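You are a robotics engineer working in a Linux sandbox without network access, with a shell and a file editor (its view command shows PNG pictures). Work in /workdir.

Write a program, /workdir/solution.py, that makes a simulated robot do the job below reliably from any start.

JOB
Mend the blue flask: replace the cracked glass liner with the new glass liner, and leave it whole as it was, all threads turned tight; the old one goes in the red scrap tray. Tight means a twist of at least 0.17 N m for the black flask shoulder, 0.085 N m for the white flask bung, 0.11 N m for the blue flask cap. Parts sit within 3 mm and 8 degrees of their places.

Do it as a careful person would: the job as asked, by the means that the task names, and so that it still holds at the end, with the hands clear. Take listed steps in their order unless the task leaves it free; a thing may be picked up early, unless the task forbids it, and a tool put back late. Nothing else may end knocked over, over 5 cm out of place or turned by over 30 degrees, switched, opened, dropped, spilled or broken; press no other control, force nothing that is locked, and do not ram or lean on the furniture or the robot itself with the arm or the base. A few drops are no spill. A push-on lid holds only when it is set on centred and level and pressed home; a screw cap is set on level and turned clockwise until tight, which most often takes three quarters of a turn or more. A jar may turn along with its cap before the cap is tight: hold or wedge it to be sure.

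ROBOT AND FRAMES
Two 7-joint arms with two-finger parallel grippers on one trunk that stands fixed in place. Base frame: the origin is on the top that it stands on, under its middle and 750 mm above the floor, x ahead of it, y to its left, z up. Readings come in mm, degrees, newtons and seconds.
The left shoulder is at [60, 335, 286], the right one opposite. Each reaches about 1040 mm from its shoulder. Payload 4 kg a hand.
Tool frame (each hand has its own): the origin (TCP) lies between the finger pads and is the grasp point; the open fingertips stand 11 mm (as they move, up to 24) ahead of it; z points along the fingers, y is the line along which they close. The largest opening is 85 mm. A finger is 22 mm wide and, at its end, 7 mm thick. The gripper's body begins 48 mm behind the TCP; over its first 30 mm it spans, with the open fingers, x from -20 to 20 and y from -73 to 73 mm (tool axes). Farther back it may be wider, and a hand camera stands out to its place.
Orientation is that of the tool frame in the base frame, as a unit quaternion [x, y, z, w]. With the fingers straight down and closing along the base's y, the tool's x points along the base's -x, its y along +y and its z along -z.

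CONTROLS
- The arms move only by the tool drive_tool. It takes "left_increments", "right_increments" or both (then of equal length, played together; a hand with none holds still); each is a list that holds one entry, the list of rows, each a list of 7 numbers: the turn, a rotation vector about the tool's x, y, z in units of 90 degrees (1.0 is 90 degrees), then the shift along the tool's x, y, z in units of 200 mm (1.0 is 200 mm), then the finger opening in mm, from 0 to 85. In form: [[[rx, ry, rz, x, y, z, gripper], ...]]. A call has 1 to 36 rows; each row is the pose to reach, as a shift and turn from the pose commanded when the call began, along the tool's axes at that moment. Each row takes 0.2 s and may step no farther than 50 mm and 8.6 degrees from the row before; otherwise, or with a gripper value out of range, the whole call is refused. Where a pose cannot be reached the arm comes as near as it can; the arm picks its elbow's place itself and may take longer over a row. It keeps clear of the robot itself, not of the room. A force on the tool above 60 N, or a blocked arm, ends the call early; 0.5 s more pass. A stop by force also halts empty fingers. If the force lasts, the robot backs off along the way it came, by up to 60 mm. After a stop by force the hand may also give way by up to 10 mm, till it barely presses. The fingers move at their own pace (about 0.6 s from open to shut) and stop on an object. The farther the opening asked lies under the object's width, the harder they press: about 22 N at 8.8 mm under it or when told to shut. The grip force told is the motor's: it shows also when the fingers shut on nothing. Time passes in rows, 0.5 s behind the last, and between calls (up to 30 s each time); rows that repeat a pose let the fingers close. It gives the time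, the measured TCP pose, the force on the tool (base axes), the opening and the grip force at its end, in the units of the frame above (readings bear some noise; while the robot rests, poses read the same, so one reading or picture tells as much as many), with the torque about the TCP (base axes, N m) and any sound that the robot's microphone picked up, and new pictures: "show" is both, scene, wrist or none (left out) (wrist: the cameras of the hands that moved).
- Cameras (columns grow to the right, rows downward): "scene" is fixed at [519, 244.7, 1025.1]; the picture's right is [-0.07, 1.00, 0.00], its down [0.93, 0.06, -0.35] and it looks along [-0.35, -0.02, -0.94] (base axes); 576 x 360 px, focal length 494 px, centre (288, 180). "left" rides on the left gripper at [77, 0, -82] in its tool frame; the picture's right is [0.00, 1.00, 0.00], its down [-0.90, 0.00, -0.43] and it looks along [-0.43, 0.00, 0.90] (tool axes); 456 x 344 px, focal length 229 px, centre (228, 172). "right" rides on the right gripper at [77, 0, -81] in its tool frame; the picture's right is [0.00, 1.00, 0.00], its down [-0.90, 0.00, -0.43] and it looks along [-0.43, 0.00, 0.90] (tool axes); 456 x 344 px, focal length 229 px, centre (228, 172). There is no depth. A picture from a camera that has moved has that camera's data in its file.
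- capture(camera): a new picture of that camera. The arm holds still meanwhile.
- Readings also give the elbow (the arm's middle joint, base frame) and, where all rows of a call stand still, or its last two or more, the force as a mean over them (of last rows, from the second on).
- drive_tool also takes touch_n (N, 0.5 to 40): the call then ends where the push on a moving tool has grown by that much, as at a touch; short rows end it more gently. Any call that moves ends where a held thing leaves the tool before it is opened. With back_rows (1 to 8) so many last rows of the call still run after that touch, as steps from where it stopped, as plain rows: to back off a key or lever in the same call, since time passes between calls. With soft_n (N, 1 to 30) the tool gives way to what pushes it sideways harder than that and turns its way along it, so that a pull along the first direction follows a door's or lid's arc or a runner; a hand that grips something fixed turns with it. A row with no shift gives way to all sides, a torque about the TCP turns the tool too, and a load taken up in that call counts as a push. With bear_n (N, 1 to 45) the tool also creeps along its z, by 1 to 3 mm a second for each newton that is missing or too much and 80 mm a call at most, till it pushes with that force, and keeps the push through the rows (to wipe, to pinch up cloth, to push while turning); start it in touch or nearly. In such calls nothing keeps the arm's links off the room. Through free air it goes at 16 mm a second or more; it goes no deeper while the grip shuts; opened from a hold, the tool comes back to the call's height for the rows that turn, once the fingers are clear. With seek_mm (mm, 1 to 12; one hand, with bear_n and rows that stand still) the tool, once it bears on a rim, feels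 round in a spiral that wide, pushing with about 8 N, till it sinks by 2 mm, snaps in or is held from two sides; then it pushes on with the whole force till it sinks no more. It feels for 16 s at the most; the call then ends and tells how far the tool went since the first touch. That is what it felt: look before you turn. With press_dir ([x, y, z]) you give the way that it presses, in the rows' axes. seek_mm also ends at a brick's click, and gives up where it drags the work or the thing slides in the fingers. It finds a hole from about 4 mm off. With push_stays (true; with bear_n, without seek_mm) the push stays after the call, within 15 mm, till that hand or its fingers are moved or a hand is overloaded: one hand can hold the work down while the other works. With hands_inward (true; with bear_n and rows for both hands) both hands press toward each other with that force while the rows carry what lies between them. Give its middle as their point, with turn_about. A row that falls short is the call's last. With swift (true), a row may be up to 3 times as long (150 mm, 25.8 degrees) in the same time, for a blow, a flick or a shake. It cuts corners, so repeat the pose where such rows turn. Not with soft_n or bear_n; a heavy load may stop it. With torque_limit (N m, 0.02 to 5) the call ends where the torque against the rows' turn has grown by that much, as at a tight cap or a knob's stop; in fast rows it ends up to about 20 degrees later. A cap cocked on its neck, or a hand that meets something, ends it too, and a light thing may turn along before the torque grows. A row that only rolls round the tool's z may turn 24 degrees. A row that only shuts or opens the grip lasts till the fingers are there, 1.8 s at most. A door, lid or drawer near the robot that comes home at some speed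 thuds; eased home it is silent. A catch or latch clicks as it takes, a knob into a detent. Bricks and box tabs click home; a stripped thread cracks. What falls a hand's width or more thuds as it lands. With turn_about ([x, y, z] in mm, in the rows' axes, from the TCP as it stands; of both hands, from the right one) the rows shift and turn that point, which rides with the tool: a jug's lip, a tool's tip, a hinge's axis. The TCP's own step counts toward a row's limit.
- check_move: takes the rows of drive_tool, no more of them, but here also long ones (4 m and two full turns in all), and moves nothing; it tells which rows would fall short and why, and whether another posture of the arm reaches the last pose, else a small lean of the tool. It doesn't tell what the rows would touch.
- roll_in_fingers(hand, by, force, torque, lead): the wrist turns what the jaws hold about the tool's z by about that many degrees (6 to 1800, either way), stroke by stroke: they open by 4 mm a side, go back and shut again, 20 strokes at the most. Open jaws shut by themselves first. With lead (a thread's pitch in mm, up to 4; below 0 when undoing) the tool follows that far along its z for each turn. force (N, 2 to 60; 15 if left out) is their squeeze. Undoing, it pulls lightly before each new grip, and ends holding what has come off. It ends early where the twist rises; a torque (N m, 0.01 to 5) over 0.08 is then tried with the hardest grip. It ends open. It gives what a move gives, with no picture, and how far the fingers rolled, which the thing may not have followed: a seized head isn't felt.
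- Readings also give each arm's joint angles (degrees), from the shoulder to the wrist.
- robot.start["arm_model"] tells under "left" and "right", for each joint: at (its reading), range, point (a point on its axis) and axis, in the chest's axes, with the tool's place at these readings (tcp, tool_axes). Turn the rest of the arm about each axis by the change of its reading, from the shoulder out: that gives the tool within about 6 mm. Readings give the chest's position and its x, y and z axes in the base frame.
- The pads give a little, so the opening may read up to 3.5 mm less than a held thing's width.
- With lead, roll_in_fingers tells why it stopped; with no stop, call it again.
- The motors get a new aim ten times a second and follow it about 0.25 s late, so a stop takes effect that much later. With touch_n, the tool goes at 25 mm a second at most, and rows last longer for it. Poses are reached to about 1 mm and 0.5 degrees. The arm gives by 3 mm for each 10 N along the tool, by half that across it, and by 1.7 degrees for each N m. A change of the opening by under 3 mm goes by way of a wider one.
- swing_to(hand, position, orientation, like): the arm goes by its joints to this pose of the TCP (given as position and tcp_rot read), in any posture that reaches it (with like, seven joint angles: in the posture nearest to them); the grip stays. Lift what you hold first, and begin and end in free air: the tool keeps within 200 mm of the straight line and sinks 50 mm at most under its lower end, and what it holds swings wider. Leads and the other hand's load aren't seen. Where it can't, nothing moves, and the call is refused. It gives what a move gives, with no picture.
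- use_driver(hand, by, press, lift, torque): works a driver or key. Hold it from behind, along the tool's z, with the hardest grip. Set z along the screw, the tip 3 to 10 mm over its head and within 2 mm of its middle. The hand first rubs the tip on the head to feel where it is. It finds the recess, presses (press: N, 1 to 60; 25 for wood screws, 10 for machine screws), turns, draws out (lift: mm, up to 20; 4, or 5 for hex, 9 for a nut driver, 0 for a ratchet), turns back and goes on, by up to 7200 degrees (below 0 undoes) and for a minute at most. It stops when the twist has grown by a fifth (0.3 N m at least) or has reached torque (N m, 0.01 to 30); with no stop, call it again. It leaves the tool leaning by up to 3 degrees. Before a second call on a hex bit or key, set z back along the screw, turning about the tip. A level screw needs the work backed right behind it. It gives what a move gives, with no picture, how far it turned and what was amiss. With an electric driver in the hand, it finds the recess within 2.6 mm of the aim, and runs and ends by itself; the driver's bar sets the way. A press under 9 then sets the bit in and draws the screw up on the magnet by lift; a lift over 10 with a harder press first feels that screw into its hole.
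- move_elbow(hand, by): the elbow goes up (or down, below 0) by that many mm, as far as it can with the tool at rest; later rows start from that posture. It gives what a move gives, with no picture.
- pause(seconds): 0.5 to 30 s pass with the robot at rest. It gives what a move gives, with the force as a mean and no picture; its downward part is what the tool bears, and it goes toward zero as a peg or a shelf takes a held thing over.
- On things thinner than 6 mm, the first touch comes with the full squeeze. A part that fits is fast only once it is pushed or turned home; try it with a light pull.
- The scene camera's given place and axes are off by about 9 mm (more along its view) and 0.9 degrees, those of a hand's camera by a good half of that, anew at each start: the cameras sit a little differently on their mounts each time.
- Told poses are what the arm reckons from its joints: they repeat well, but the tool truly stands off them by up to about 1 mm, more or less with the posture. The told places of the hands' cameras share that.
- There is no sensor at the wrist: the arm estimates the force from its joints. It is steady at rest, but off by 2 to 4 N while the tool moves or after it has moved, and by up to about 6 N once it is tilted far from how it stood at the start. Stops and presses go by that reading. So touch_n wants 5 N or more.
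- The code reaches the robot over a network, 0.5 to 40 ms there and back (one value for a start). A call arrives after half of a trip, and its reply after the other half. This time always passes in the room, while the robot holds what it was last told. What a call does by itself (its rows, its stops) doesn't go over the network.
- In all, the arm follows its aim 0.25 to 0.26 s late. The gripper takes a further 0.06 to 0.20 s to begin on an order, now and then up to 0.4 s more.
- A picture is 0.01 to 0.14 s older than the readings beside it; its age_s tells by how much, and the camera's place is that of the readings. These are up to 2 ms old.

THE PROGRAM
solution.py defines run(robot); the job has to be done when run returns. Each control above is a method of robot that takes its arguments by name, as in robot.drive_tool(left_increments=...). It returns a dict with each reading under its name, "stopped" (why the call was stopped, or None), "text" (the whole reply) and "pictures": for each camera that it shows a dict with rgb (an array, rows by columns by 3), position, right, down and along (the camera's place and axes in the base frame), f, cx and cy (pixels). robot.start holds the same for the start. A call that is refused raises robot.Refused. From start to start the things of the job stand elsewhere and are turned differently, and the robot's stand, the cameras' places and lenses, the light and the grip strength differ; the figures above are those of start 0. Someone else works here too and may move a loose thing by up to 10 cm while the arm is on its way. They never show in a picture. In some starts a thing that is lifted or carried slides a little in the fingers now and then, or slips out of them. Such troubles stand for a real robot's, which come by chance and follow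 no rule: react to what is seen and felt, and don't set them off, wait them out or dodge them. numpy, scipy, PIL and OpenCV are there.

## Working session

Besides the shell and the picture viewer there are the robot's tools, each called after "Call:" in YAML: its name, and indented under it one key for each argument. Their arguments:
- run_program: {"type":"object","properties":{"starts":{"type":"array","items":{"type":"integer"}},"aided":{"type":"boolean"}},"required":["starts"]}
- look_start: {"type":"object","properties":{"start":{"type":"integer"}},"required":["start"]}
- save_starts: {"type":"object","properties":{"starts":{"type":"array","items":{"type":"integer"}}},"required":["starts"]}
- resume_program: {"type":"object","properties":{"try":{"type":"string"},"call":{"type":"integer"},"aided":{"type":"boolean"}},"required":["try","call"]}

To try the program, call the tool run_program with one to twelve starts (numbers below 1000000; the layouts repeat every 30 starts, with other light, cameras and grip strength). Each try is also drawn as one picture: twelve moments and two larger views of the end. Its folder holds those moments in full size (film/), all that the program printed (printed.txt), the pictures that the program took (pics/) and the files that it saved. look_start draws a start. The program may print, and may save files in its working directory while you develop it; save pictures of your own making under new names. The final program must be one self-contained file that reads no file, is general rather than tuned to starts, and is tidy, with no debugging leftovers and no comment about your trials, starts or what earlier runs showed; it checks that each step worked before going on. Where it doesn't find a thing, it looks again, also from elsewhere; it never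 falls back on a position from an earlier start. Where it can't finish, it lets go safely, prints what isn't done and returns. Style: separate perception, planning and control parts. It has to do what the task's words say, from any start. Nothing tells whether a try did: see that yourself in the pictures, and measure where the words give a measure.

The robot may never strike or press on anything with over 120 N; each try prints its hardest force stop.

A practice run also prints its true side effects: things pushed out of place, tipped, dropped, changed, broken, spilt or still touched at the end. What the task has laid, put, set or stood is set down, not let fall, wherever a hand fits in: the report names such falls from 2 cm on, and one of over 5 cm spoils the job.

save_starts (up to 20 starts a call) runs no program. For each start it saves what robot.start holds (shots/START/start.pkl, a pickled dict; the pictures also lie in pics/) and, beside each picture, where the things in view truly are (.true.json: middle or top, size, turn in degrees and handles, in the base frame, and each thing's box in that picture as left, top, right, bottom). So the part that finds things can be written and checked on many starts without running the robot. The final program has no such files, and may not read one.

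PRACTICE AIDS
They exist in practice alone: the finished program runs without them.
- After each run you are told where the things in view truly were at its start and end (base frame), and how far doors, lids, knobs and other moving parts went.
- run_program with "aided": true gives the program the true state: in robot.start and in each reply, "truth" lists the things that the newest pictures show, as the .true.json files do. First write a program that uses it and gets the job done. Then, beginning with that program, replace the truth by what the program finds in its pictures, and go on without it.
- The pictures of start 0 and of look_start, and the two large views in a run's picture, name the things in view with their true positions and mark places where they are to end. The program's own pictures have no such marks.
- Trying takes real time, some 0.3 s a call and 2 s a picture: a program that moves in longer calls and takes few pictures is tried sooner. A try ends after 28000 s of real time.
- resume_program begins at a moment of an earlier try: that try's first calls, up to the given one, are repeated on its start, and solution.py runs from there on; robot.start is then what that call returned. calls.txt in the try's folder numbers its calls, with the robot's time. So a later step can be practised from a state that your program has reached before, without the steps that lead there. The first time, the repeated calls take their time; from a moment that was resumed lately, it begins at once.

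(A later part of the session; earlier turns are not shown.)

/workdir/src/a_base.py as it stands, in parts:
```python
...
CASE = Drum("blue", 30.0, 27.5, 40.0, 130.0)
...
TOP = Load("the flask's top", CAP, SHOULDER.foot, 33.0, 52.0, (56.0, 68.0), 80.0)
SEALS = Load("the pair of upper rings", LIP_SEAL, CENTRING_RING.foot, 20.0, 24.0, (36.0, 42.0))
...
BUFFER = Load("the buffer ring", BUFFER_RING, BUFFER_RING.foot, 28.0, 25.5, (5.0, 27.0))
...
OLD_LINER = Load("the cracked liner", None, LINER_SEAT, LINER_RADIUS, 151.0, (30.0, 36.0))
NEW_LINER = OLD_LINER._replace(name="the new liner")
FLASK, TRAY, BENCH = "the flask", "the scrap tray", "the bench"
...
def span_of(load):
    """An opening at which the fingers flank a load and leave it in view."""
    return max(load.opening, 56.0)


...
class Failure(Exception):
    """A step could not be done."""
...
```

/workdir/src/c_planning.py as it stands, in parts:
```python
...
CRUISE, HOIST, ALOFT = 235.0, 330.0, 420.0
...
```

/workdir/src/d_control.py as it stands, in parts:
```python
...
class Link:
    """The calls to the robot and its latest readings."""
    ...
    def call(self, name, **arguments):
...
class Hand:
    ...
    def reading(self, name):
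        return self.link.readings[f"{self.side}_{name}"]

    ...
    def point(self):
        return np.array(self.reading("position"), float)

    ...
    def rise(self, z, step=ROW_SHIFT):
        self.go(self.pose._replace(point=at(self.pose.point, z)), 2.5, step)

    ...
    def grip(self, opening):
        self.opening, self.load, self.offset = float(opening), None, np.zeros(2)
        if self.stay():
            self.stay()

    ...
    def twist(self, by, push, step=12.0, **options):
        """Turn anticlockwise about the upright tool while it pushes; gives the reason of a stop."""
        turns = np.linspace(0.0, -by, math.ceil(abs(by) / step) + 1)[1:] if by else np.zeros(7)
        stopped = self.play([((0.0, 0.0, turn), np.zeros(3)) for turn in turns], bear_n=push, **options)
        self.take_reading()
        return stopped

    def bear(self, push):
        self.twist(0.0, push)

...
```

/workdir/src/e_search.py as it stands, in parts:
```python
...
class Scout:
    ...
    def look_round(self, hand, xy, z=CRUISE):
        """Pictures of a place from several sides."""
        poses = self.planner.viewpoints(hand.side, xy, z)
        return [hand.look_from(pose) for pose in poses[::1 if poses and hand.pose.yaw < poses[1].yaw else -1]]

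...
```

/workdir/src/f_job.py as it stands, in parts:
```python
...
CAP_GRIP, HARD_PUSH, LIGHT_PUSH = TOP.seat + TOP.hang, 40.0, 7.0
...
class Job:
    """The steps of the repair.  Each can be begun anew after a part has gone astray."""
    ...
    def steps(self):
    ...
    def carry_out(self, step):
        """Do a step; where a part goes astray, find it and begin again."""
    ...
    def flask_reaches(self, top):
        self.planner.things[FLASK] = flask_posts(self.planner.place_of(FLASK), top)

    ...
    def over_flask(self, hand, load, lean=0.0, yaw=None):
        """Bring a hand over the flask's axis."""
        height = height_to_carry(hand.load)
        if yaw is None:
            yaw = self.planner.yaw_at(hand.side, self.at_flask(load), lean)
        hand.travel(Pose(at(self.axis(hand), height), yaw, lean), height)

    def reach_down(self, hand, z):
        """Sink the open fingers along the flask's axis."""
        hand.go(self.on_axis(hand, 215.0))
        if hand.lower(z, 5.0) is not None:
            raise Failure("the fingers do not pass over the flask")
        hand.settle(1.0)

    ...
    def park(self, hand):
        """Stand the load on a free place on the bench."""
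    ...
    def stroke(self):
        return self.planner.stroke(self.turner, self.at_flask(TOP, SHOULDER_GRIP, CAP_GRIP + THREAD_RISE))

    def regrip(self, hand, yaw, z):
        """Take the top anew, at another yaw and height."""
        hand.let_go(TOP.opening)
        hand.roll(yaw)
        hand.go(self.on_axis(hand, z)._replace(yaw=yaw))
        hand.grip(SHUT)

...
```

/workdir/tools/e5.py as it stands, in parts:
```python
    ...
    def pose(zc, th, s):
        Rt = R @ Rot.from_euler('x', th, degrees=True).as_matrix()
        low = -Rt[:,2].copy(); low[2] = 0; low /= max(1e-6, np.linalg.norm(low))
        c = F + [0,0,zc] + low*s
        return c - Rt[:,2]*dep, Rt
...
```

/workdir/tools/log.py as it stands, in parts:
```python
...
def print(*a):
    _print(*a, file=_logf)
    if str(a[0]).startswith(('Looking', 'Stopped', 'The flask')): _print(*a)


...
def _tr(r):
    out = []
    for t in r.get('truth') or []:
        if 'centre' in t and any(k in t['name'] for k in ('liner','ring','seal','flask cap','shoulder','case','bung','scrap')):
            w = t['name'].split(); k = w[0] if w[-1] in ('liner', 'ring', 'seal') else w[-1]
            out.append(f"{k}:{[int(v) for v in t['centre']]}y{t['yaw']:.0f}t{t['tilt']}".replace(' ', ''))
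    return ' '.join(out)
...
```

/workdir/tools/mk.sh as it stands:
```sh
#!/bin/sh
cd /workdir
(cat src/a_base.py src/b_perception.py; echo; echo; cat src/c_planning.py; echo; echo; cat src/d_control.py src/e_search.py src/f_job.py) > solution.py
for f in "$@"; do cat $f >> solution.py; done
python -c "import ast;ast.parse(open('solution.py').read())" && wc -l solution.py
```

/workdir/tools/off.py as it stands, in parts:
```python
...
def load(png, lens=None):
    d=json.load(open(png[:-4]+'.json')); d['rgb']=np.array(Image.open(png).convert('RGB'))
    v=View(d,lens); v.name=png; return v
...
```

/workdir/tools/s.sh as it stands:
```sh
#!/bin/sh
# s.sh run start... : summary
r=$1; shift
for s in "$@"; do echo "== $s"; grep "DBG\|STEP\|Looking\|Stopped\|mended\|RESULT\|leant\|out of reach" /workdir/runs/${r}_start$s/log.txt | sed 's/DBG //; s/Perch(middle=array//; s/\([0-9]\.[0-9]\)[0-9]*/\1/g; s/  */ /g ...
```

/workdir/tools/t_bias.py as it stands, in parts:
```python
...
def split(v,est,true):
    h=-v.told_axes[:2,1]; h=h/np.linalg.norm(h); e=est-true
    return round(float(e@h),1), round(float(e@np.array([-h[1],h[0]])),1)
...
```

```bash
cd /workdir; W=90 tools/s.sh 065 41 44 45 46 49 51 52 53 54 57 59 86 | sed 's/neck \[[^]]*\];//g; s/(\[[^]]*\]),//g; s/toward=0.0)//g; s/tilt=0.0,//g; s/stopped in[^;]*//g' | grep -v "^S[0124]@" | cut -c1-420; grep -h "leant\|heard" runs/065_*/log.txt | cut -c1-220 | head -20;  grep -c "out of reach" runs/065_*/log.txt | tr '\n' ' '; grep -c "move_[lr]" runs/065_*/log.txt | tr '\n' ' '
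```

```text
== 41
S3@108;perch 0.7   ;strip 6.0 189.5 36.3;stripped 190.0 18.5;set down the buffer ring 24.2 25.5
S5@141;hover the new liner [ 266.5 -236.8] [ 267.6 -237.0];insert [0. 0.] 167.2 167.0
S6@173;press 15.5 166.7 166.0;hover the buffer ring [ 325.4 -431. ] None;insert [0. 0.] 190.1 190.2;perch 0.8   
S7@214;hover the pair of upper rings [350. 108.7] None;seals 171.8;press 27.0 169.2 169.0
S8@255;hover the flask's top [301. -22.9] None;insert [0. 0.] 176.3 177.0
S9@275;ledge 167.2 165.4;tighten 1.7 119.9 None [-0.1, -0.1, 0.0];ledge 166.2 165.4;tighten 0.7 77.6 ; the ;ledge 165.0 165.4;tighten -0.4 1.5 ; the c
S10@318;cap 20.0 172.1 1.2 ; the;The flask is mended.;
== 44
S3@108;perch 0.7   ;strip 6.0 190.2 35.5;stripped 191.0 19.9;set down the buffer ring 27.4 25.5
S5@141;hover the new liner [ 98.9 -224.4] [ 98.1 -224.9];insert [0. 0.] 167.3 167.0
S6@172;press 15.5 166.6 166.0;hover the buffer ring [ 423.4 -445.6] None;insert [0. 0.] 190.1 190.1;perch 0.8   
S7@217;hover the pair of upper rings [265.7 11.4] None;seals 170.7;press 27.0 169.0 169.0
S8@258;hover the flask's top [ 336.4 -399.3] None;insert [0. 0.] 181.8 177.0;wriggle 176.9
S9@281;ledge 167.1 165.3;tighten 1.7 120.0 None [-0.0, 0.3, -0.0];ledge 165.2 165.3;tighten -0.1 71.0 ; the;ledge 165.2 165.3;tighten -0.1 1.9 ; the c
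S10@324;cap 20.0 176.7 5.3 ; the;The flask is mended.;
== 45
S3@108;perch 0.8   ;strip 6.0 189.6 34.4;stripped 191.3 18.4;set down the buffer ring 25.3 25.5
S5@142;hover the new liner [ 259.2 -110.9] [ 260.4 -110.9];insert [0. 0.] 246.8 167.0;insert [-1.3 0. ] 167.0 167.0
S6@174;press 15.5 167.5 166.0;hover the buffer ring [ 314.8 -205.7] None;insert [0. 0.] 192.0 191.0;perch 0.8   
S7@214;hover the pair of upper rings [ 386.1 -396.5] None;seals 169.1;press 27.0 168.9 169.0
S8@253;hover the flask's top [ 341.1 -314.7] None;insert [0. 0.] 174.2 177.0
S9@272;ledge 167.9 166.1;tighten 1.8 119.9 None [-0.0, 0.0, 0.2];ledge 166.8 166.1;tighten 0.7 29.2 ; the c;ledge 166.5 166.1;tighten 0.4 32.4 ; the c;ledge 166.2 166.1;tighten 0.0 1.4 ; the co
S10@321;cap 20.0 175.3 1.0 ; the;The flask is mended.;
== 46
S3@106;perch 0.8   ;strip -6.0 190.1 34.8;stripped 190.0 46.1;perch 0.8   ;strip -7.5 189.7 36.8;stripped 190.7 18.3;set down the buffer ring 24.9 25.5
S5@157;hover the new liner [ 171. -333.8] [ 169.1 -334.6];insert [0. 0.] 247.1 167.0;insert [-1.3 0. ] 247.2 167.0;insert [-0.7 -1.1] 247.0 167.0;insert [-0.6 1.1] 247.0 167.0;insert [ 0.6 -1.1] 247.4 167.0;insert [0.7 1.1] 247.2 167.0;insert [ 1.3 -0. ] 247.3 167.0;insert [-2. -1.1] 247.6 167.0;insert [-2. 1.1] 247.4 167.0;insert [-0. -2.3] 247.3 167.0;insert [0. 2.3] 167.2 167.0
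S6@241;press 15.5 166.1 166.0;hover the buffer ring [329.1 -12.3] None;insert [0. 0.] 189.7 189.6;perch 0.8   
S7@282;hover the pair of upper rings [ 278.3 -109.2] None;seals 172.0;press 27.0 168.4 169.0
S8@318;hover the flask's top [ 63. -119.4] None;insert [0. 0.] 176.9 177.0
S9@333;ledge 166.7 164.0;tighten 2.6 120.1 None [0.7, 0.2, -0.2];ledge 165.7 164.0;tighten 1.6 74.3 ; the c;ledge 164.4 164.0;tighten 0.4 3.2 ; the com
S10@376;cap 20.0 176.0 6.0 ; the ;The flask is mended.;
== 49
S3@108;perch 0.8   ;strip -6.0 189.7 34.6;stripped 190.6 17.9;set down the buffer ring 24.9 25.5
S5@142;hover the new liner [ 146.5 -120.8] [ 146.1 -118.6];insert [0. 0.] 166.6 167.0
S6@168;press 15.5 166.9 166.0;hover the buffer ring [362.7 119.8] None;insert [0. 0.] 190.2 190.4;perch 0.8   
S7@208;hover the pair of upper rings [326.9 12. ] None;seals 171.4;press 27.0 169.0 169.0
S8@248;hover the flask's top [ 277.5 -289.1] None;insert [0. 0.] 176.8 177.0
S9@268;ledge 167.5 165.2;tighten 2.3 119.7 None [0.3, 0.5, 0.1];ledge 166.2 165.2;tighten 1.0 66.2 ; the co;ledge 165.3 165.2;tighten 0.1 1.6 ; the com
S10@312;cap 20.0 179.8 2.4 ; the ;The flask is mended.;
== 51
S3@106;perch 0.8   ;strip -6.0 189.3 35.0;stripped 189.0 46.0;perch 0.8   ;strip -7.5 189.5 36.9;stripped 191.3 18.2;set down the buffer ring 25.3 25.5
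S5@159;hover the new liner [ 292.1 -364. ] [ 291.0 -363.1];insert [0. 0.] 246.8 167.0;insert [-1.3 0. ] 247.0 167.0;insert [-0.7 -1.1] 246.8 167.0;insert [-0.6 1.1] 247.0 167.0;insert [ 0.6 -1.1] 246.2 167.0;insert [0.7 1.1] 167.5 167.0
S6@213;press 15.5 166.5 166.0;hover the buffer ring [169.5 -59.6] None;insert [0. 0.] 190.0 190.0;perch 0.8   
S7@257;hover the pair of upper rings [ 279.3 -129. ] None;seals 171.0;press 27.0 169.3 169.0
S8@291;hover the flask's top [ 75.2 -108.1] None;insert [0. 0.] 176.4 177.0
S9@307;ledge 167.2 164.6;tighten 2.5 119.9 None [0.3, 0.4, 0.0];ledge 166.0 164.6;tighten 1.4 75.1 ; the c;ledge 165.4 164.6;tighten 0.8 2.8 ; the com
S10@350;cap 20.0 177.4 1.6 ; the ;The flask is mended.;
== 52
S3@103;perch 0.8   ;strip 6.0 189.2 36.9;stripped 190.1 18.4;set down the buffer ring 24.2 25.5
S5@139;hover the new liner [ 224.4 -241.5] [ 224.3 -239.6];insert [0. 0.] 247.1 167.0;insert [-1.3 0. ] 167.5 167.0
S6@176;press 15.5 167.0 166.0;hover the buffer ring [ 313.8 -193. ] None;insert [0. 0.] 191.6 190.5;perch 0.9   ;press 36.5 161.2 148.0;perch 0.9   ;press 36.5 158.5 148.0;perch 0.9  tilt=np.float64(25.0), toward=np.float64(75.0));set down the buffer ring 24.4 26.5;press 15.5 166.9 166.0;hover the buffer ring [ 279. -205.6] None;insert [0. 0.] 190.4 190.4;perch 0.8   
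S7@304;hover the pair of upper rings [111.7 72.2] None;seals 171.9;press 27.0 169.2 169.0
S8@345;hover the flask's top [302.6 -37.6] None;insert [0. 0.] 176.1 177.0
S9@363;ledge 166.7 165.2;tighten 1.5 119.9 None [-0.4, 0.0, 0.0];ledge 165.8 165.2;tighten 0.6 72.0 ; the ;ledge 164.6 165.2;tighten -0.5 0.4 ; the c
S10@407;cap 20.0 171.1 1.7 ; the;The flask is mended.;
== 53
S3@106;perch 0.8   ;strip -6.0 189.1 37.1;stripped 191.3 18.9;set down the buffer ring 25.3 25.5
S5@140;hover the new liner [ 298. -246.] [ 298.4 -244.4];insert [0. 0.] 247.0 167.0;insert [-1.3 0. ] 246.7 167.0;insert [-0.7 -1.1] 246.9 167.0;insert [-0.6 1.1] 245.6 167.0;insert [ 0.6 -1.1] 245.5 167.0;insert [0.7 1.1] 167.0 167.0
S6@193;press 15.5 166.6 166.0;hover the buffer ring [301.4 -23.5] None;insert [0. 0.] 190.1 190.1;perch 0.8   
S7@234;hover the pair of upper rings [171.7 -71.7] None;seals 172.5;press 27.0 169.1 169.0
S8@273;hover the flask's top [ 74.2 -107.7] None;insert [0. 0.] 176.4 177.0
S9@290;ledge 167.3 164.3;tighten 3.0 120.2 None [0.5, 0.6, 0.2];ledge 166.1 164.3;tighten 1.7 81.3 ; the c;ledge 165.9 164.3;tighten 1.5 0.0 ; the com
S10@331;cap 20.0 180.6 1.6 ; the ;The flask is mended.;
== 54
S3@109;perch 0.8   ;strip -6.0 190.4 38.7;stripped 185.3 46.0;perch 0.8   ;strip -7.5 189.8 34.3;stripped 191.0 5.5;set down the buffer ring 24.6 25.5
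S5@164;hover the new liner [239.6 526.5] [238.7 525.2];insert [0. 0.] 166.8 167.0
S6@191;press 15.5 167.5 166.0;hover the buffer ring [252. 195.] None;insert [0. 0.] 190.5 191.0;perch 0.8   
S7@236;hover the pair of upper rings [326.1 179.1] None;seals 171.4;press 27.0 169.8 169.0
S8@272;hover the flask's top [290.4 274.7] None;insert [0. 0.] 181.9 177.0;wriggle 176.4
S9@294;ledge 167.5 166.1;tighten 1.4 89.8 None [-0.7, 0.2, 0.0];ledge 166.6 166.1;tighten 0.5 67.3 ; the ;ledge 166.0 166.1;tighten -0.0 11.9 ; the 
S10@337;cap 20.0 173.3 2.9 ; the;The flask is mended.;
== 57
S3@103;perch 0.8   ;strip 6.0 189.6 37.1;stripped 189.9 18.4;set down the buffer ring 24.3 25.5
S5@135;hover the new liner [ 315.9 -319.3] [ 316.4 -320.1 ];insert [0. 0.] 246.5 167.0;insert [-1.3 0. ] 246.7 167.0;insert [-0.7 -1.1] 246.3 167.0;insert [-0.6 1.1] 246.6 167.0;insert [ 0.6 -1.1] 246.3 167.0;insert [0.7 1.1] 246.0 167.0;insert [ 1.3 -0. ] 167.1 167.0
S6@200;press 15.5 166.5 166.0;hover the buffer ring [324.8 60.5] None;insert [0. 0.] 190.1 190.0;perch 0.8   ;press 36.5 146.5 148.0;perch 0.8   
S7@255;hover the pair of upper rings [ 290.4 -144. ] None;seals 171.5;press 27.0 169.1 169.0
S8@298;hover the flask's top [302.1 -46.1] None;insert [0. 0.] 177.5 177.0
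S9@317;ledge 166.8 165.4;tighten 1.4 120.2 None [-0.1, 0.1, 0.0];ledge 165.6 165.4;tighten 0.1 69.2 ; the ;ledge 164.4 165.4;tighten -1.0 1.6 ; the c
S10@358;cap 20.0 165.4 44.3 None [-0.1, 0.1, 0.3];cap 24.0 165.9 44.6 None [0.0, 0.0, 0.3];cap 28.0 166.6 1.1 ; the;The flask is mended.;
== 59
S3@114;perch 0.8   ;strip -6.0 189.9 34.9;stripped 193.3 6.5;set down the buffer ring 27.8 25.5
S5@150;hover the new liner [ 231.7 -263.4] [ 232.3 -262.8];insert [0. 0.] 247.1 167.0;insert [-1.3 0. ] 246.7 167.0;insert [-0.7 -1.1] 246.3 167.0;insert [-0.6 1.1] 166.8 167.0
S6@197;press 15.5 166.7 166.0;hover the buffer ring [ 193.9 -114.8] None;insert [0. 0.] 190.3 190.2;perch 0.8   
S7@237;hover the pair of upper rings [290.9 -62. ] None;seals 170.6;press 27.0 169.1 169.0
S8@271;hover the flask's top [ 75.1 -95.7] None;insert [0. 0.] 176.7 177.0
S9@288;ledge 165.4 164.2;tighten 1.2 120.2 None [-0.4, 0.0, 0.2];ledge 163.9 164.2;tighten -0.2 59.0 ; the c;ledge 165.2 164.2;tighten 1.0 15.7 ; the co;ledge 164.9 164.2;tighten 0.7 0.5 ; the com
S10@335;cap 20.0 166.0 2.8 ; the ;The flask is mended.;
== 86
S3@92;perch 0.8   ;strip -6.0 189.2 35.2;stripped 193.2 46.4;perch 0.8   ;strip -7.5 189.9 35.2;stripped 190.7 18.0;set down the buffer ring 24.7 25.5
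S5@146;hover the new liner [ 94.7 622.2] [ 93.8 621.4];insert [0. 0.] 246.4 167.0;insert [-1.3 0. ] 166.6 167.0
S6@179;press 15.5 167.2 166.0;hover the buffer ring [195.7 813.3] None;insert [0. 0.] 190.6 190.7;perch 0.7   
S7@223;hover the pair of upper rings [302. 649.1] None;seals 171.7;press 27.0 169.7 169.0
S8@264;hover the flask's top [278.1 743.5] None;insert [0. 0.] 176.1 177.0
S9@281;ledge 165.8 165.9;tighten -0.0 120.1 None [-0.1, -0.0, 0.1];ledge 166.4 165.9;tighten 0.5 71.1 ; the c;ledge 165.7 165.9;tighten -0.2 0.9 ; the co
S10@322;cap 20.0 177.4 1.1 ; the ;The flask is mended.;
runs/065_start41/log.txt:0 runs/065_start44/log.txt:0 runs/065_start45/log.txt:0 runs/065_start46/log.txt:0 runs/065_start49/log.txt:0 runs/065_start51/log.txt:0 runs/065_start52/log.txt:0 runs/065_start53/log.txt:0 runs/065_start54/log.txt:0 runs/065_start57/log.txt:0 runs/065_start59/log.txt:0 runs/065_start86/log.txt:0 runs/065_start41/log.txt:10 runs/065_start44/log.txt:12 runs/065_start45/log.txt:9 runs/065_start46/log.txt:13 runs/065_start49/log.txt:13 runs/065_start51/log.txt:15 runs/065_start52/log.txt:15 runs/065_start53/log.txt:12 runs/065_start54/log.txt:1 runs/065_start57/log.txt:11 runs/065_start59/log.txt:14 runs/065_start86/log.txt:13 
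```

```bash
cd /workdir; grep -l "thud" runs/*/log.txt runs/*/printed.txt 2>/dev/null | tr '\n' ' '; echo; grep -H "thud" runs/0[0-5]*/log.txt runs/0[0-5]*/printed.txt 2>/dev/null | cut -c1-210 | head -40; ls exp tools
```

```text
runs/060_start31/log.txt runs/060_start50/log.txt runs/061_start58/log.txt runs/064_start32/log.txt runs/035_start22/printed.txt runs/035_start8/printed.txt 
runs/035_start22/printed.txt:#239 [454.1] r n=1  p=[174.7, -100.5, 182.7] yaw=-177 tilt=0.3 F=[1.0, 0.0, -1.1] w=80.5  heard: thud
runs/035_start8/printed.txt:#175 [318.1] l n=1  p=[175.4, 648.3, 215.1] yaw=-110 tilt=0.4 F=[-1.9, 1.5, 0.1] w=56.5  heard: thud
exp:
cur.py
e1.py
e10.py
e11.py
e12.py
e13.py
e14.py
e15.py
e16.py
e17.py
e18.py
e19.py
e2.py
e20.py
e3.py
e4.py
e5.py
e6.py
e7.py
e8.py
e9.py
lib.py
x1.py
x2.py
x3.py

tools:
base.py
cols.py
crops.py
e1.py
e2.py
e3.py
e4.py
e5.py
e6.py
e7.py
e8.py
ed.py
kin.py
lay.py
log.py
mk.sh
mkexp.sh
mkres.py
mont.py
off.py
p.sh
q.sh
s.sh
s1.py
s2.py
strip.py
t_56.py
t_bias.py
t_cal.py
t_cal2.py
t_case.py
t_find.py
t_flask.py
t_hover.py
t_lift.py
t_map.py
t_model.py
t_mouth.py
t_neck.py
t_park.py
t_perch.py
t_plan.py
t_rep.py
t_seat.py
tri.py
```

```bash
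cd /workdir; python - <<'E'
import re,glob,numpy as np
# width changes while carrying, and set-down heights as a sign of sliding
for run in sorted(glob.glob('runs/06[045]_*')):
    L=open(run+'/log.txt').read().splitlines()
    sd=[(l.split()[4:-2],l.split()[-2],l.split()[-1]) for l in L if l.startswith('DBG set down')]
    print(run[5:],[f"{a[0][:4]}{'' if m=='None' else round(float(m)-float(z),1)}" for a,m,z in sd], [l.split()[-2] for l in L if l.startswith('DBG insert') and l.endswith('167.0')][-1:], [l.split()[-1] for l in L if l.startswith('DBG seals')])
E
```

```text
060_start30 [] [] []
060_start31 ['flas1.0', 'pair0.3'] [] []
060_start33 ['flas-0.5', 'pair-0.1', 'buff0.7', 'crac-0.9'] ['167.1'] ['171.5']
060_start38 ['flas-0.1', 'pair-0.1', 'buff-2.0', 'crac0.6'] ['167.3'] ['171.1']
060_start39 ['flas0.4', 'pair0.7', 'buff0.5', 'crac0.1'] ['167.3'] ['173.3']
060_start42 ['flas0.9', 'pair0.4', 'buff0.0', 'crac0.1'] ['166.9'] ['171.3']
060_start43 ['flas0.3', 'pair0.5', 'buff0.1', 'crac0.0'] ['166.9'] ['172.0']
060_start48 ['flas-0.3', 'pair0.1', 'buff0.3', 'crac0.0'] ['166.8'] ['170.2']
060_start50 ['flas1.5'] [] []
060_start58 ['flas0.4', 'pair0.5'] [] []
064_start32 ['pair0.4', 'crac-0.5'] ['166.1'] []
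064_start34 ['flas1.1', 'pair0.7', 'buff-1.3', 'crac0.0'] ['166.5'] ['171.2']
064_start35 ['flas0.2', 'pair1.2', 'buff-0.8', 'crac0.2'] ['166.8'] []
064_start36 ['flas0.5', 'pair0.7', 'buff-1.2', 'crac0.5'] ['167.4'] ['172.0']
064_start37 ['flas0.2', 'pair0.3', 'buff6.3', 'crac-0.7'] ['167.0'] ['171.2']
064_start40 ['flas-0.2', 'pair0.0', 'buff-0.8', 'crac0.0'] ['167.3'] ['171.7']
064_start47 ['flas'] [] []
064_start55 ['flas-0.4', 'pair0.5', 'buff-1.2', 'crac-0.4'] ['166.8'] ['171.7']
064_start56 [] [] []
064_start60 ['flas0.1', 'pair0.6', 'buff0.7', 'crac-0.5'] ['166.9'] []
064_start61 ['flas0.2', 'pair0.7', 'buff-0.5', 'crac0.3'] ['166.6'] ['171.7']
064_start80 ['flas-0.8', 'pair0.1', 'buff-0.9', 'crac0.5'] ['166.5'] ['None']
065_start41 ['flas0.4', 'pair0.5', 'buff-1.3', 'crac0.0'] ['167.2'] ['171.8']
065_start44 ['flas1.2', 'pair0.8', 'buff1.9', 'crac0.1'] ['167.3'] ['170.7']
065_start45 ['flas0.6', 'pair0.5', 'buff-0.2', 'crac0.1'] ['167.0'] ['169.1']
065_start46 ['flas0.3', 'pair0.5', 'buff-0.6', 'crac0.8'] ['167.2'] ['172.0']
065_start49 ['flas0.6', 'pair0.3', 'buff-0.6', 'crac0.4'] ['166.6'] ['171.4']
065_start51 ['flas0.7', 'pair0.4', 'buff-0.2', 'crac0.2'] ['167.5'] ['171.0']
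065_start52 ['flas0.2', 'pair-0.1', 'buff-1.3', 'crac0.3', 'buff-2.1'] ['167.5'] ['171.9']
065_start53 ['flas0.4', 'pair0.9', 'buff-0.2', 'crac0.0'] ['167.0'] ['172.5']
065_start54 ['flas-0.1', 'pair0.7', 'buff-0.9', 'crac-0.5'] ['166.8'] ['171.4']
065_start57 ['flas0.6', 'pair0.9', 'buff-1.2', 'crac-1.3'] ['167.1'] ['171.5']
065_start59 ['flas0.7', 'pair1.2', 'buff2.3', 'crac0.0'] ['166.8'] ['170.6']
065_start86 ['flas0.3', 'pair0.3', 'buff-0.8', 'crac-0.2'] ['166.6'] ['171.7']
```

```bash
cd /workdir; grep -H -B3 -A2 "thud" runs/060_start31/log.txt runs/060_start50/log.txt | cut -c1-230; tail -1 runs/060_start50/log.txt | cut -c1-200; tail -1 runs/060_start31/log.txt | cut -c1-200; grep -h "bung" runs/064_start32/log.txt | head -2 | cut -c1-400; cat shots/0/pics/*.true.json | python -c "
import sys,re
print(set(re.findall(r'\"name\": \"([^\"]*)\"',sys.stdin.read())))"
```

```text
runs/060_start31/log.txt-#231 [539.8] l n=36 {'touch_n': 7.0} p=[511.8, 58.5, 181.0] yaw=-213 tilt=0.3 F=[-1.7, -0.4, 1.6] w=18.0 STOP the force on the tool changed by as much stops so far: 2, the hardest at 61 N
runs/060_start31/log.txt-#232 [540.8] l n=2  p=[511.9, 58.8, 185.7] yaw=-212 tilt=0.3 F=[-0.3, -0.4, 0.5] w=18.0  stops so far: 2, the hardest at 61 N
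runs/060_start31/log.txt-#233 [542.4] l n=36 {'touch_n': 7.0} p=[511.7, 58.5, 180.9] yaw=-212 tilt=0.2 F=[-1.5, -0.4, 1.7] w=18.0 STOP the force on the tool changed by as much stops so far: 2, the hardest at 61 N
runs/060_start31/log.txt:#234 [543.6] l n=1  p=[511.5, 58.6, 181.3] yaw=-212 tilt=0.2 F=[-1.4, -0.1, 1.5] w=56.1  heard: thud | stops so far: 2, the hardest at 61 N
runs/060_start31/log.txt-#235 [550.4] l n=31  p=[258.9, 528.6, 450.2] yaw=-135 tilt=0.3 F=[-1.3, -1.0, 1.4] w=56.1  stops so far: 2, the hardest at 61 N
runs/060_start31/log.txt-#236 [552.4] swingl n=0 {'position': [258.9, 528.6, 450.2], 'orientation': [0.925, 0.381, 0.002, 0.002], 'like': [-45.0, -5.0, 0.0, 85.0, 0.0, 100.0, 0.0]} p=[258.6, 528.5, 450.2] yaw=-135 tilt=0.3 F=[-1.2
--
runs/060_start50/log.txt-#115 [250.0] l n=36 {'touch_n': 7.0} p=[564.0, 6.3, 190.2] yaw=-213 tilt=0.8 F=[-2.6, 1.0, 0.3] w=40.0 STOP the force on the tool changed by as much stops so far: 2, the hardest at 71 N
runs/060_start50/log.txt-#116 [250.9] l n=2  p=[561.9, 6.6, 192.4] yaw=-213 tilt=0.5 F=[-6.3, -1.3, 0.9] w=40.0  stops so far: 2, the hardest at 71 N
runs/060_start50/log.txt-#117 [252.5] l n=36 {'touch_n': 7.0} p=[562.8, 7.1, 189.4] yaw=-213 tilt=0.1 F=[-3.5, 1.6, 0.4] w=40.0 STOP the force on the tool changed by as much stops so far: 2, the hardest at 71 N
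runs/060_start50/log.txt:#118 [253.4] l n=1  p=[562.9, 7.3, 189.4] yaw=-213 tilt=0.2 F=[-5.3, -0.5, 0.6] w=55.9  heard: thud | stops so far: 2, the hardest at 71 N
runs/060_start50/log.txt-#119 [260.4] l n=31  p=[259.9, 526.7, 455.0] yaw=-135 tilt=0.6 F=[-1.6, 1.2, -1.0] w=55.9  stops so far: 2, the hardest at 71 N
runs/060_start50/log.txt-#120 [262.9] swingl n=0 {'position': [259.9, 526.7, 455.0], 'orientation': [0.923, 0.385, -0.005, -0.002], 'like': [-45.0, -5.0, 0.0, 85.0, 0.0, 100.0, 0.0]} p=[259.9, 526.8, 455.2] yaw=-135 tilt=0.7 F=[-0
Stopped: the left arm is held up on its way: stopped in row 27 (left hand): the force on the tool passed its limit at 71 N (the readings are from after the stop); the commanded pose is now the measure
Stopped: the left arm is held up on its way: stopped in row 19 (left hand): the force on the tool passed its limit at 60 N (the readings are from after the stop); the commanded pose is now the measure
#89 look right new:[298,-289,75]y-81t0 green:[175,-101,143]y-84t0 yellow:[175,-101,153]y-84t0 orange:[175,-100,164]y-84t0 shoulder:[89,-31,49]y-128t180 bung:[89,-31,24]y-128t180 cap:[89,-31,24]y-128t180 cracked:[176,-101,91]y-83t0 case:[176,-101,69]y-84t0 tray:[119,154,18]y-95t0
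#91 look right new:[298,-289,75]y-81t0 green:[175,-101,143]y-84t0 yellow:[175,-101,153]y-84t0 orange:[175,-100,164]y-84t0 shoulder:[89,-31,49]y-128t180 bung:[89,-31,24]y-128t180 cap:[89,-31,24]y-128t180 cracked:[176,-101,91]y-83t0 case:[176,-101,69]y-84t0 tray:[119,154,18]y-95t0
{'new glass liner', 'scrap tray', 'blue flask cap', 'black flask shoulder'}
```

```bash
cd /workdir; cat > exp/x4.py <<'E'

import random
_run = run
def look_truth(hand, tag):
    r = hand.link.call('capture', camera=hand.side); r2 = hand.link.call('capture', camera='scene')
    print('RESULT', tag, '|', ' '.join(w for w in (_tr(r)+' '+_tr(r2)).split() if w.startswith(('cap', 'shoulder', 'bung', 'case'))))
    return r
def check(job):
    hand = job.scout.hand(job.turner); low, high = job.stroke(); mid = (low+high)/2
    hand.grip(80); job.over_flask(hand, TOP, yaw=low); look_truth(hand, 'before'); job.reach_down(hand, CAP_GRIP+10)
    def test(what, z, push, by, lims):
        for lim in lims:
            job.regrip(hand, mid, z); w = hand.reading('grip_width'); hand.bear(push)
            st = hand.twist(by, push, 1.5, torque_limit=lim)
            look_truth(hand, f"{what} by {by} lim {lim} w={w} z={hand.point[2]} turned {hand.pose.yaw-mid:.1f} {'STOP' if st else 'free'}")
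            if not st: break
    test('cap', CAP_GRIP+12, 26.0, 20.0, (0.11, 0.14, 0.18, 0.24))
    for k in range(6):
        job.regrip(hand, low, CAP_GRIP+12); hand.twist(high-low, 12.0)
    job.regrip(hand, mid, CAP_GRIP+10); look_truth(hand, 'run out')
    hand.rise(250.0, 6.0); look_truth(hand, 'lifted')
    hand.load = TOP._replace(hang=30.0, widths=(50, 70)); job.park(hand)
    job.over_flask(hand, TOP, yaw=mid); look_truth(hand, 'open')
    job.reach_down(hand, 192.0)
    test('bung', 190.0, 20.0, -20.0, (0.085, 0.11))
    test('bung', 190.0, 20.0, 20.0, (0.085, 0.11, 0.14))
    test('shoulder', 174.0, 40.0, 20.0, (0.17, 0.22, 0.27, 0.33))
def run(robot):
    x = [t for t in robot.start['truth'] if t['name'].startswith('new glass')]
    x = int(x[0]['centre'][0]) if x else 0
    random.seed(x)
    job = Job(robot)
    if x in (268, 98, 316, 94):
        for _, step in job.steps(): job.carry_out(step)
        return check(job)
    state = dict(load=None, left=0)
    inner = Link.call
    def slipping(self, name, **kw):
        if name == 'drive_tool':
            for hand in job.scout.hands.values():
                rows = kw.get(hand.side+'_increments')
                if rows and hand.load:
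                    if state['load'] != hand.load.name: state.update(load=hand.load.name, left=random.randint(14, 38))
                    for row in rows[0]:
                        state['left'] -= 1
                        if -6 < state['left'] < 0: row[6] = hand.reading('grip_width') + 9.0
        return inner(self, name, **kw)
    Link.call = slipping
    def recover(hand, load):
        hand.grip(span_of(load)); hand.rise(HOIST)
        key = {TOP.name: 'cap', SEALS.name: 'orange', BUFFER.name: 'green', OLD_LINER.name: 'cracked', NEW_LINER.name: 'new'}[load.name]
        at_ = hand.point.round(); seen = _tr(hand.link.call('capture', camera=hand.side)) + ' ' + _tr(hand.link.call('capture', camera='scene'))
        print('RESULT dropped', load.name, 'at', at_, '->', ' '.join(w for w in seen.split() if w.startswith((key, 'yellow' if key == 'orange' else key))))
        for w in seen.split():
            if w.startswith(key):
                xy = np.array(eval(w[w.index('['):w.index(']')+1])[:2], float)
                with suppress(Failure): job.scout.look_round(hand, xy, HOIST)
                break
        job.where[load.name] = TRAY if load is OLD_LINER else BENCH
        if load is OLD_LINER: job.flask_reaches(CASE.top)
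        if load is NEW_LINER: raise Failure('done')
    job.recover = recover
    for name, step in job.steps()[:6]:
        try: job.carry_out(step)
        except Failure as f: print('RESULT failure', name, f)
        for h in job.scout.hands.values():
            if h.load: h.grip(60)
E
tools/mk.sh tools/log.py exp/x4.py
```

```text
1939 solution.py
```

Call:
run_program:
  starts: [41,44,57,45,46,51,52,53,54,59]
  aided: true

```text
start 41: the program ran to its end; ended at 882 s after 481 calls; force stops 0; side effects: fl shoulder is still touched; picture: runs/066_start41/film.png
truly, at the start (base frame, mm): new glass liner middle [268.0, -238.0, 75.0], turned 57.0 degrees; black flask shoulder middle [175.0, -100.0, 146.0], turned -90.0 degrees; blue flask cap middle [175.0, -100.0, 171.0], turned -90.0 degrees; scrap tray top [191.0, 103.0, 4.0], turned -126.0 degrees; flask leaflet middle [463.0, -118.0, 133.0], turned -101.0 degrees
truly, at the end (base frame, mm): new glass liner middle [175.0, -99.0, 91.0], turned -21.0 degrees; black flask shoulder middle [175.0, -98.0, 146.0], turned 76.0 degrees; white flask bung middle [175.0, -98.0, 172.0], turned 76.0 degrees; blue flask cap middle [301.0, -23.0, 24.0], turned 160.0 degrees; cracked glass liner middle [193.0, 102.0, 79.0], turned -69.0 degrees; scrap tray top [191.0, 103.0, 4.0], turned -126.0 degrees; blue flask case middle [175.0, -98.0, 69.0], turned -68.0 degrees; red scrap tray middle [191.0, 103.0, 18.0], turned -126.0 degrees; flask leaflet middle [463.0, -118.0, 133.0], turned -101.0 degrees

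start 44: the program ran to its end; ended at 952 s after 514 calls; force stops 0; side effects: fl shoulder is still touched; picture: runs/066_start44/film.png
truly, at the start (base frame, mm): new glass liner middle [98.0, -224.0, 75.0], turned 33.0 degrees; black flask shoulder middle [175.0, -100.0, 146.0], turned -90.0 degrees; blue flask cap middle [175.0, -100.0, 171.0], turned -90.0 degrees; scrap tray top [174.0, 122.0, 4.0], turned -125.0 degrees; flask leaflet middle [426.0, -77.0, 133.0], turned -94.0 degrees; blue flask case middle [175.0, -100.0, 69.0], turned -90.0 degrees
truly, at the end (base frame, mm): yellow centring ring middle [177.0, -100.0, 153.0], turned 10.0 degrees; orange lip seal middle [177.0, -100.0, 164.0], turned 9.0 degrees; black flask shoulder middle [176.0, -100.0, 146.0], turned 40.0 degrees; white flask bung middle [176.0, -100.0, 172.0], turned 40.0 degrees; blue flask cap middle [327.0, -408.0, 24.0], turned -51.0 degrees; cracked glass liner middle [175.0, 123.0, 79.0], turned -59.0 degrees; blue flask case middle [176.0, -100.0, 69.0], turned -84.0 degrees; flask leaflet middle [426.0, -77.0, 133.0], turned -94.0 degrees; red scrap tray middle [174.0, 122.0, 18.0], turned -125.0 degrees; address label middle [206.0, 430.0, 75.0], turned -90.0 degrees; label feeder middle [246.0, 430.0, 38.0], turned -90.0 degrees

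start 57: the program ran to its end; ended at 951 s after 519 calls; force stops 0; side effects: fl shoulder is still touched; picture: runs/066_start57/film.png
truly, at the start (base frame, mm): new glass liner middle [316.0, -321.0, 75.0], turned -163.0 degrees; black flask shoulder middle [175.0, -100.0, 146.0], turned -90.0 degrees; blue flask cap middle [175.0, -100.0, 171.0], turned -90.0 degrees; scrap tray top [159.0, 146.0, 4.0], turned -88.0 degrees; flask leaflet middle [517.0, -116.0, 133.0], turned -89.0 degrees
truly, at the end (base frame, mm): yellow centring ring middle [175.0, -98.0, 152.0], turned -129.0 degrees; orange lip seal middle [175.0, -98.0, 163.0], turned -166.0 degrees; black flask shoulder middle [175.0, -98.0, 146.0], turned 103.0 degrees; white flask bung middle [175.0, -98.0, 172.0], turned 103.0 degrees; blue flask cap middle [303.0, -46.0, 24.0], turned 55.0 degrees; cracked glass liner middle [161.0, 150.0, 79.0], turned -119.0 degrees; blue flask case middle [175.0, -99.0, 69.0], turned -74.0 degrees; red scrap tray middle [159.0, 146.0, 18.0], turned -88.0 degrees; flask leaflet middle [517.0, -116.0, 133.0], turned -89.0 degrees; address label middle [205.0, 430.0, 75.0], turned -90.0 degrees; label feeder middle [246.0, 430.0, 38.0], turned -90.0 degrees
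truly, parts that move: brown mailer right inner wall turns from 90 (shut) to 0 (open) degrees: 0 at the start, 0 to 0 on the way, 0 at the end

start 45: the program crashed; ended at 0 s after 0 calls; force stops 0; side effects: none; picture: runs/066_start45/film.png
truly, at the start (base frame, mm): new glass liner middle [259.0, -111.0, 75.0], turned 105.0 degrees; black flask shoulder middle [175.0, -100.0, 146.0], turned -90.0 degrees; blue flask cap middle [175.0, -100.0, 171.0], turned -90.0 degrees; scrap tray top [145.0, 129.0, 4.0], turned -94.0 degrees; flask leaflet middle [435.0, 21.0, 133.0], turned -82.0 degrees; blue flask case middle [175.0, -100.0, 69.0], turned -90.0 degrees
truly, at the end (base frame, mm): new glass liner middle [259.0, -111.0, 75.0], turned 105.0 degrees; black flask shoulder middle [175.0, -100.0, 146.0], turned -90.0 degrees; blue flask cap middle [175.0, -100.0, 171.0], turned -90.0 degrees; scrap tray top [145.0, 129.0, 4.0], turned -94.0 degrees; flask leaflet middle [435.0, 21.0, 133.0], turned -82.0 degrees; blue flask case middle [175.0, -100.0, 69.0], turned -90.0 degrees
Traceback (most recent call last):
  File "solution.py", line 1936, in run
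    try: job.carry_out(step)
         ~~~~~~~~~~~~~^^^^^^
  File "solution.py", line 1302, in carry_out
    return step()
  File "solution.py", line 1869, in g
    _save(job, k); print('STEP', k, name, 'after call', _n[0]); return f()
    ~~~~~^^^^^^^^
  File "solution.py", line 1863, in _save
    _pk.dump(st, open(f'state{k}.pkl', 'wb'))
    ~~~~~~~~^^^^^^^^^^^^^^^^^^^^^^^^^^^^^^^^^
AttributeError: Can't get local object 'run.<locals>.recover'

start 46: the program crashed; ended at 0 s after 0 calls; force stops 0; side effects: none; picture: runs/066_start46/film.png
truly, at the start (base frame, mm): new glass liner middle [169.0, -334.0, 75.0], turned -55.0 degrees; black flask shoulder middle [175.0, -200.0, 146.0], turned -90.0 degrees; blue flask cap middle [175.0, -200.0, 171.0], turned -90.0 degrees; scrap tray top [178.0, 89.0, 4.0], turned -93.0 degrees; flask leaflet middle [458.0, -183.0, 133.0], turned -108.0 degrees; blue flask case middle [175.0, -200.0, 69.0], turned -90.0 degrees
truly, at the end (base frame, mm): new glass liner middle [169.0, -334.0, 75.0], turned -55.0 degrees; black flask shoulder middle [175.0, -200.0, 146.0], turned -90.0 degrees; blue flask cap middle [175.0, -200.0, 171.0], turned -90.0 degrees; scrap tray top [178.0, 89.0, 4.0], turned -93.0 degrees; flask leaflet middle [458.0, -183.0, 133.0], turned -108.0 degrees; blue flask case middle [175.0, -200.0, 69.0], turned -90.0 degrees
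Traceback (most recent call last):
  File "solution.py", line 1936, in run
    try: job.carry_out(step)
         ~~~~~~~~~~~~~^^^^^^
  File "solution.py", line 1302, in carry_out
    return step()
  File "solution.py", line 1869, in g
    _save(job, k); print('STEP', k, name, 'after call', _n[0]); return f()
    ~~~~~^^^^^^^^
  File "solution.py", line 1863, in _save
    _pk.dump(st, open(f'state{k}.pkl', 'wb'))
    ~~~~~~~~^^^^^^^^^^^^^^^^^^^^^^^^^^^^^^^^^
AttributeError: Can't get local object 'run.<locals>.recover'

start 51: the program crashed; ended at 0 s after 0 calls; force stops 0; side effects: none; picture: runs/066_start51/film.png
truly, at the start (base frame, mm): new glass liner middle [293.0, -365.0, 75.0], turned -131.0 degrees; black flask shoulder middle [175.0, -200.0, 146.0], turned -90.0 degrees; blue flask cap middle [175.0, -200.0, 171.0], turned -90.0 degrees; scrap tray top [166.0, 108.0, 4.0], turned -92.0 degrees; flask leaflet middle [508.0, -164.0, 133.0], turned -87.0 degrees
truly, at the end (base frame, mm): new glass liner middle [293.0, -365.0, 75.0], turned -131.0 degrees; black flask shoulder middle [175.0, -200.0, 146.0], turned -90.0 degrees; blue flask cap middle [175.0, -200.0, 171.0], turned -90.0 degrees; scrap tray top [166.0, 108.0, 4.0], turned -92.0 degrees; flask leaflet middle [508.0, -164.0, 133.0], turned -87.0 degrees
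Traceback (most recent call last):
  File "solution.py", line 1936, in run
    try: job.carry_out(step)
         ~~~~~~~~~~~~~^^^^^^
  File "solution.py", line 1302, in carry_out
    return step()
  File "solution.py", line 1869, in g
    _save(job, k); print('STEP', k, name, 'after call', _n[0]); return f()
    ~~~~~^^^^^^^^
  File "solution.py", line 1863, in _save
    _pk.dump(st, open(f'state{k}.pkl', 'wb'))
    ~~~~~~~~^^^^^^^^^^^^^^^^^^^^^^^^^^^^^^^^^
AttributeError: Can't get local object 'run.<locals>.recover'

start 52: the program crashed; ended at 0 s after 0 calls; force stops 0; side effects: none; picture: runs/066_start52/film.png
truly, at the start (base frame, mm): new glass liner middle [223.0, -239.0, 75.0], turned -40.0 degrees; black flask shoulder middle [175.0, -100.0, 146.0], turned -90.0 degrees; blue flask cap middle [175.0, -100.0, 171.0], turned -90.0 degrees; scrap tray top [215.0, 142.0, 4.0], turned -63.0 degrees; flask leaflet middle [481.0, -115.0, 133.0], turned -81.0 degrees; blue flask case middle [175.0, -100.0, 69.0], turned -90.0 degrees
truly, at the end (base frame, mm): new glass liner middle [223.0, -239.0, 75.0], turned -40.0 degrees; black flask shoulder middle [175.0, -100.0, 146.0], turned -90.0 degrees; blue flask cap middle [175.0, -100.0, 171.0], turned -90.0 degrees; scrap tray top [215.0, 142.0, 4.0], turned -63.0 degrees; flask leaflet middle [481.0, -115.0, 133.0], turned -81.0 degrees; blue flask case middle [175.0, -100.0, 69.0], turned -90.0 degrees
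Traceback (most recent call last):
  File "solution.py", line 1936, in run
    try: job.carry_out(step)
         ~~~~~~~~~~~~~^^^^^^
  File "solution.py", line 1302, in carry_out
    return step()
  File "solution.py", line 1869, in g
    _save(job, k); print('STEP', k, name, 'after call', _n[0]); return f()
    ~~~~~^^^^^^^^
  File "solution.py", line 1863, in _save
    _pk.dump(st, open(f'state{k}.pkl', 'wb'))
    ~~~~~~~~^^^^^^^^^^^^^^^^^^^^^^^^^^^^^^^^^
AttributeError: Can't get local object 'run.<locals>.recover'

start 53: the program crashed; ended at 0 s after 0 calls; force stops 0; side effects: none; picture: runs/066_start53/film.png
truly, at the start (base frame, mm): new glass liner middle [298.0, -244.0, 75.0], turned -154.0 degrees; black flask shoulder middle [175.0, -200.0, 146.0], turned -90.0 degrees; blue flask cap middle [175.0, -200.0, 171.0], turned -90.0 degrees; scrap tray top [171.0, 117.0, 4.0], turned -117.0 degrees; flask leaflet middle [511.0, -174.0, 133.0], turned -92.0 degrees
truly, at the end (base frame, mm): new glass liner middle [298.0, -244.0, 75.0], turned -154.0 degrees; black flask shoulder middle [175.0, -200.0, 146.0], turned -90.0 degrees; blue flask cap middle [175.0, -200.0, 171.0], turned -90.0 degrees; scrap tray top [171.0, 117.0, 4.0], turned -117.0 degrees; flask leaflet middle [511.0, -174.0, 133.0], turned -92.0 degrees
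Traceback (most recent call last):
  File "solution.py", line 1936, in run
    try: job.carry_out(step)
         ~~~~~~~~~~~~~^^^^^^
  File "solution.py", line 1302, in carry_out
    return step()
  File "solution.py", line 1869, in g
    _save(job, k); print('STEP', k, name, 'after call', _n[0]); return f()
    ~~~~~^^^^^^^^
  File "solution.py", line 1863, in _save
    _pk.dump(st, open(f'state{k}.pkl', 'wb'))
    ~~~~~~~~^^^^^^^^^^^^^^^^^^^^^^^^^^^^^^^^^
AttributeError: Can't get local object 'run.<locals>.recover'

start 54: the program crashed; ended at 0 s after 0 calls; force stops 0; side effects: none; picture: runs/066_start54/film.png
truly, at the start (base frame, mm): new glass liner middle [238.0, 526.0, 75.0], turned -64.0 degrees; black flask shoulder middle [175.0, 350.0, 146.0], turned 90.0 degrees; blue flask cap middle [175.0, 350.0, 171.0], turned 90.0 degrees; scrap tray top [180.0, 58.0, 4.0], turned 65.0 degrees; red scrap tray middle [180.0, 58.0, 18.0], turned 65.0 degrees; address label middle [144.0, -180.0, 75.0], turned 90.0 degrees; blue flask case middle [175.0, 350.0, 69.0], turned 90.0 degrees; label feeder middle [104.0, -180.0, 38.0], turned 90.0 degrees
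truly, at the end (base frame, mm): new glass liner middle [238.0, 526.0, 75.0], turned -64.0 degrees; black flask shoulder middle [175.0, 350.0, 146.0], turned 90.0 degrees; blue flask cap middle [175.0, 350.0, 171.0], turned 90.0 degrees; scrap tray top [180.0, 58.0, 4.0], turned 65.0 degrees; red scrap tray middle [180.0, 58.0, 18.0], turned 65.0 degrees; address label middle [144.0, -180.0, 75.0], turned 90.0 degrees; blue flask case middle [175.0, 350.0, 69.0], turned 90.0 degrees; label feeder middle [104.0, -180.0, 38.0], turned 90.0 degrees
Traceback (most recent call last):
  File "solution.py", line 1936, in run
    try: job.carry_out(step)
         ~~~~~~~~~~~~~^^^^^^
  File "solution.py", line 1302, in carry_out
    return step()
  File "solution.py", line 1869, in g
    _save(job, k); print('STEP', k, name, 'after call', _n[0]); return f()
    ~~~~~^^^^^^^^
  File "solution.py", line 1863, in _save
    _pk.dump(st, open(f'state{k}.pkl', 'wb'))
    ~~~~~~~~^^^^^^^^^^^^^^^^^^^^^^^^^^^^^^^^^
AttributeError: Can't get local object 'run.<locals>.recover'

start 59: the program crashed; ended at 0 s after 0 calls; force stops 0; side effects: none; picture: runs/066_start59/film.png
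truly, at the start (base frame, mm): new glass liner middle [232.0, -264.0, 75.0], turned 152.0 degrees; black flask shoulder middle [175.0, 0.0, 146.0], turned -90.0 degrees; blue flask cap middle [175.0, 0.0, 171.0], turned -90.0 degrees; scrap tray top [209.0, 212.0, 4.0], turned -87.0 degrees; flask leaflet middle [475.0, 27.0, 133.0], turned -83.0 degrees; red scrap tray middle [209.0, 212.0, 18.0], turned -87.0 degrees; blue flask case middle [175.0, 0.0, 69.0], turned -90.0 degrees
truly, at the end (base frame, mm): new glass liner middle [232.0, -264.0, 75.0], turned 152.0 degrees; black flask shoulder middle [175.0, 0.0, 146.0], turned -90.0 degrees; blue flask cap middle [175.0, 0.0, 171.0], turned -90.0 degrees; scrap tray top [209.0, 212.0, 4.0], turned -87.0 degrees; flask leaflet middle [475.0, 27.0, 133.0], turned -83.0 degrees; red scrap tray middle [209.0, 212.0, 18.0], turned -87.0 degrees; blue flask case middle [175.0, 0.0, 69.0], turned -90.0 degrees
Traceback (most recent call last):
  File "solution.py", line 1936, in run
    try: job.carry_out(step)
         ~~~~~~~~~~~~~^^^^^^
  File "solution.py", line 1302, in carry_out
    return step()
  File "solution.py", line 1869, in g
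    _save(job, k); print('STEP', k, name, 'after call', _n[0]); return f()
    ~~~~~^^^^^^^^
  File "solution.py", line 1863, in _save
    _pk.dump(st, open(f'state{k}.pkl', 'wb'))
    ~~~~~~~~^^^^^^^^^^^^^^^^^^^^^^^^^^^^^^^^^
AttributeError: Can't get local object 'run.<locals>.recover'
```

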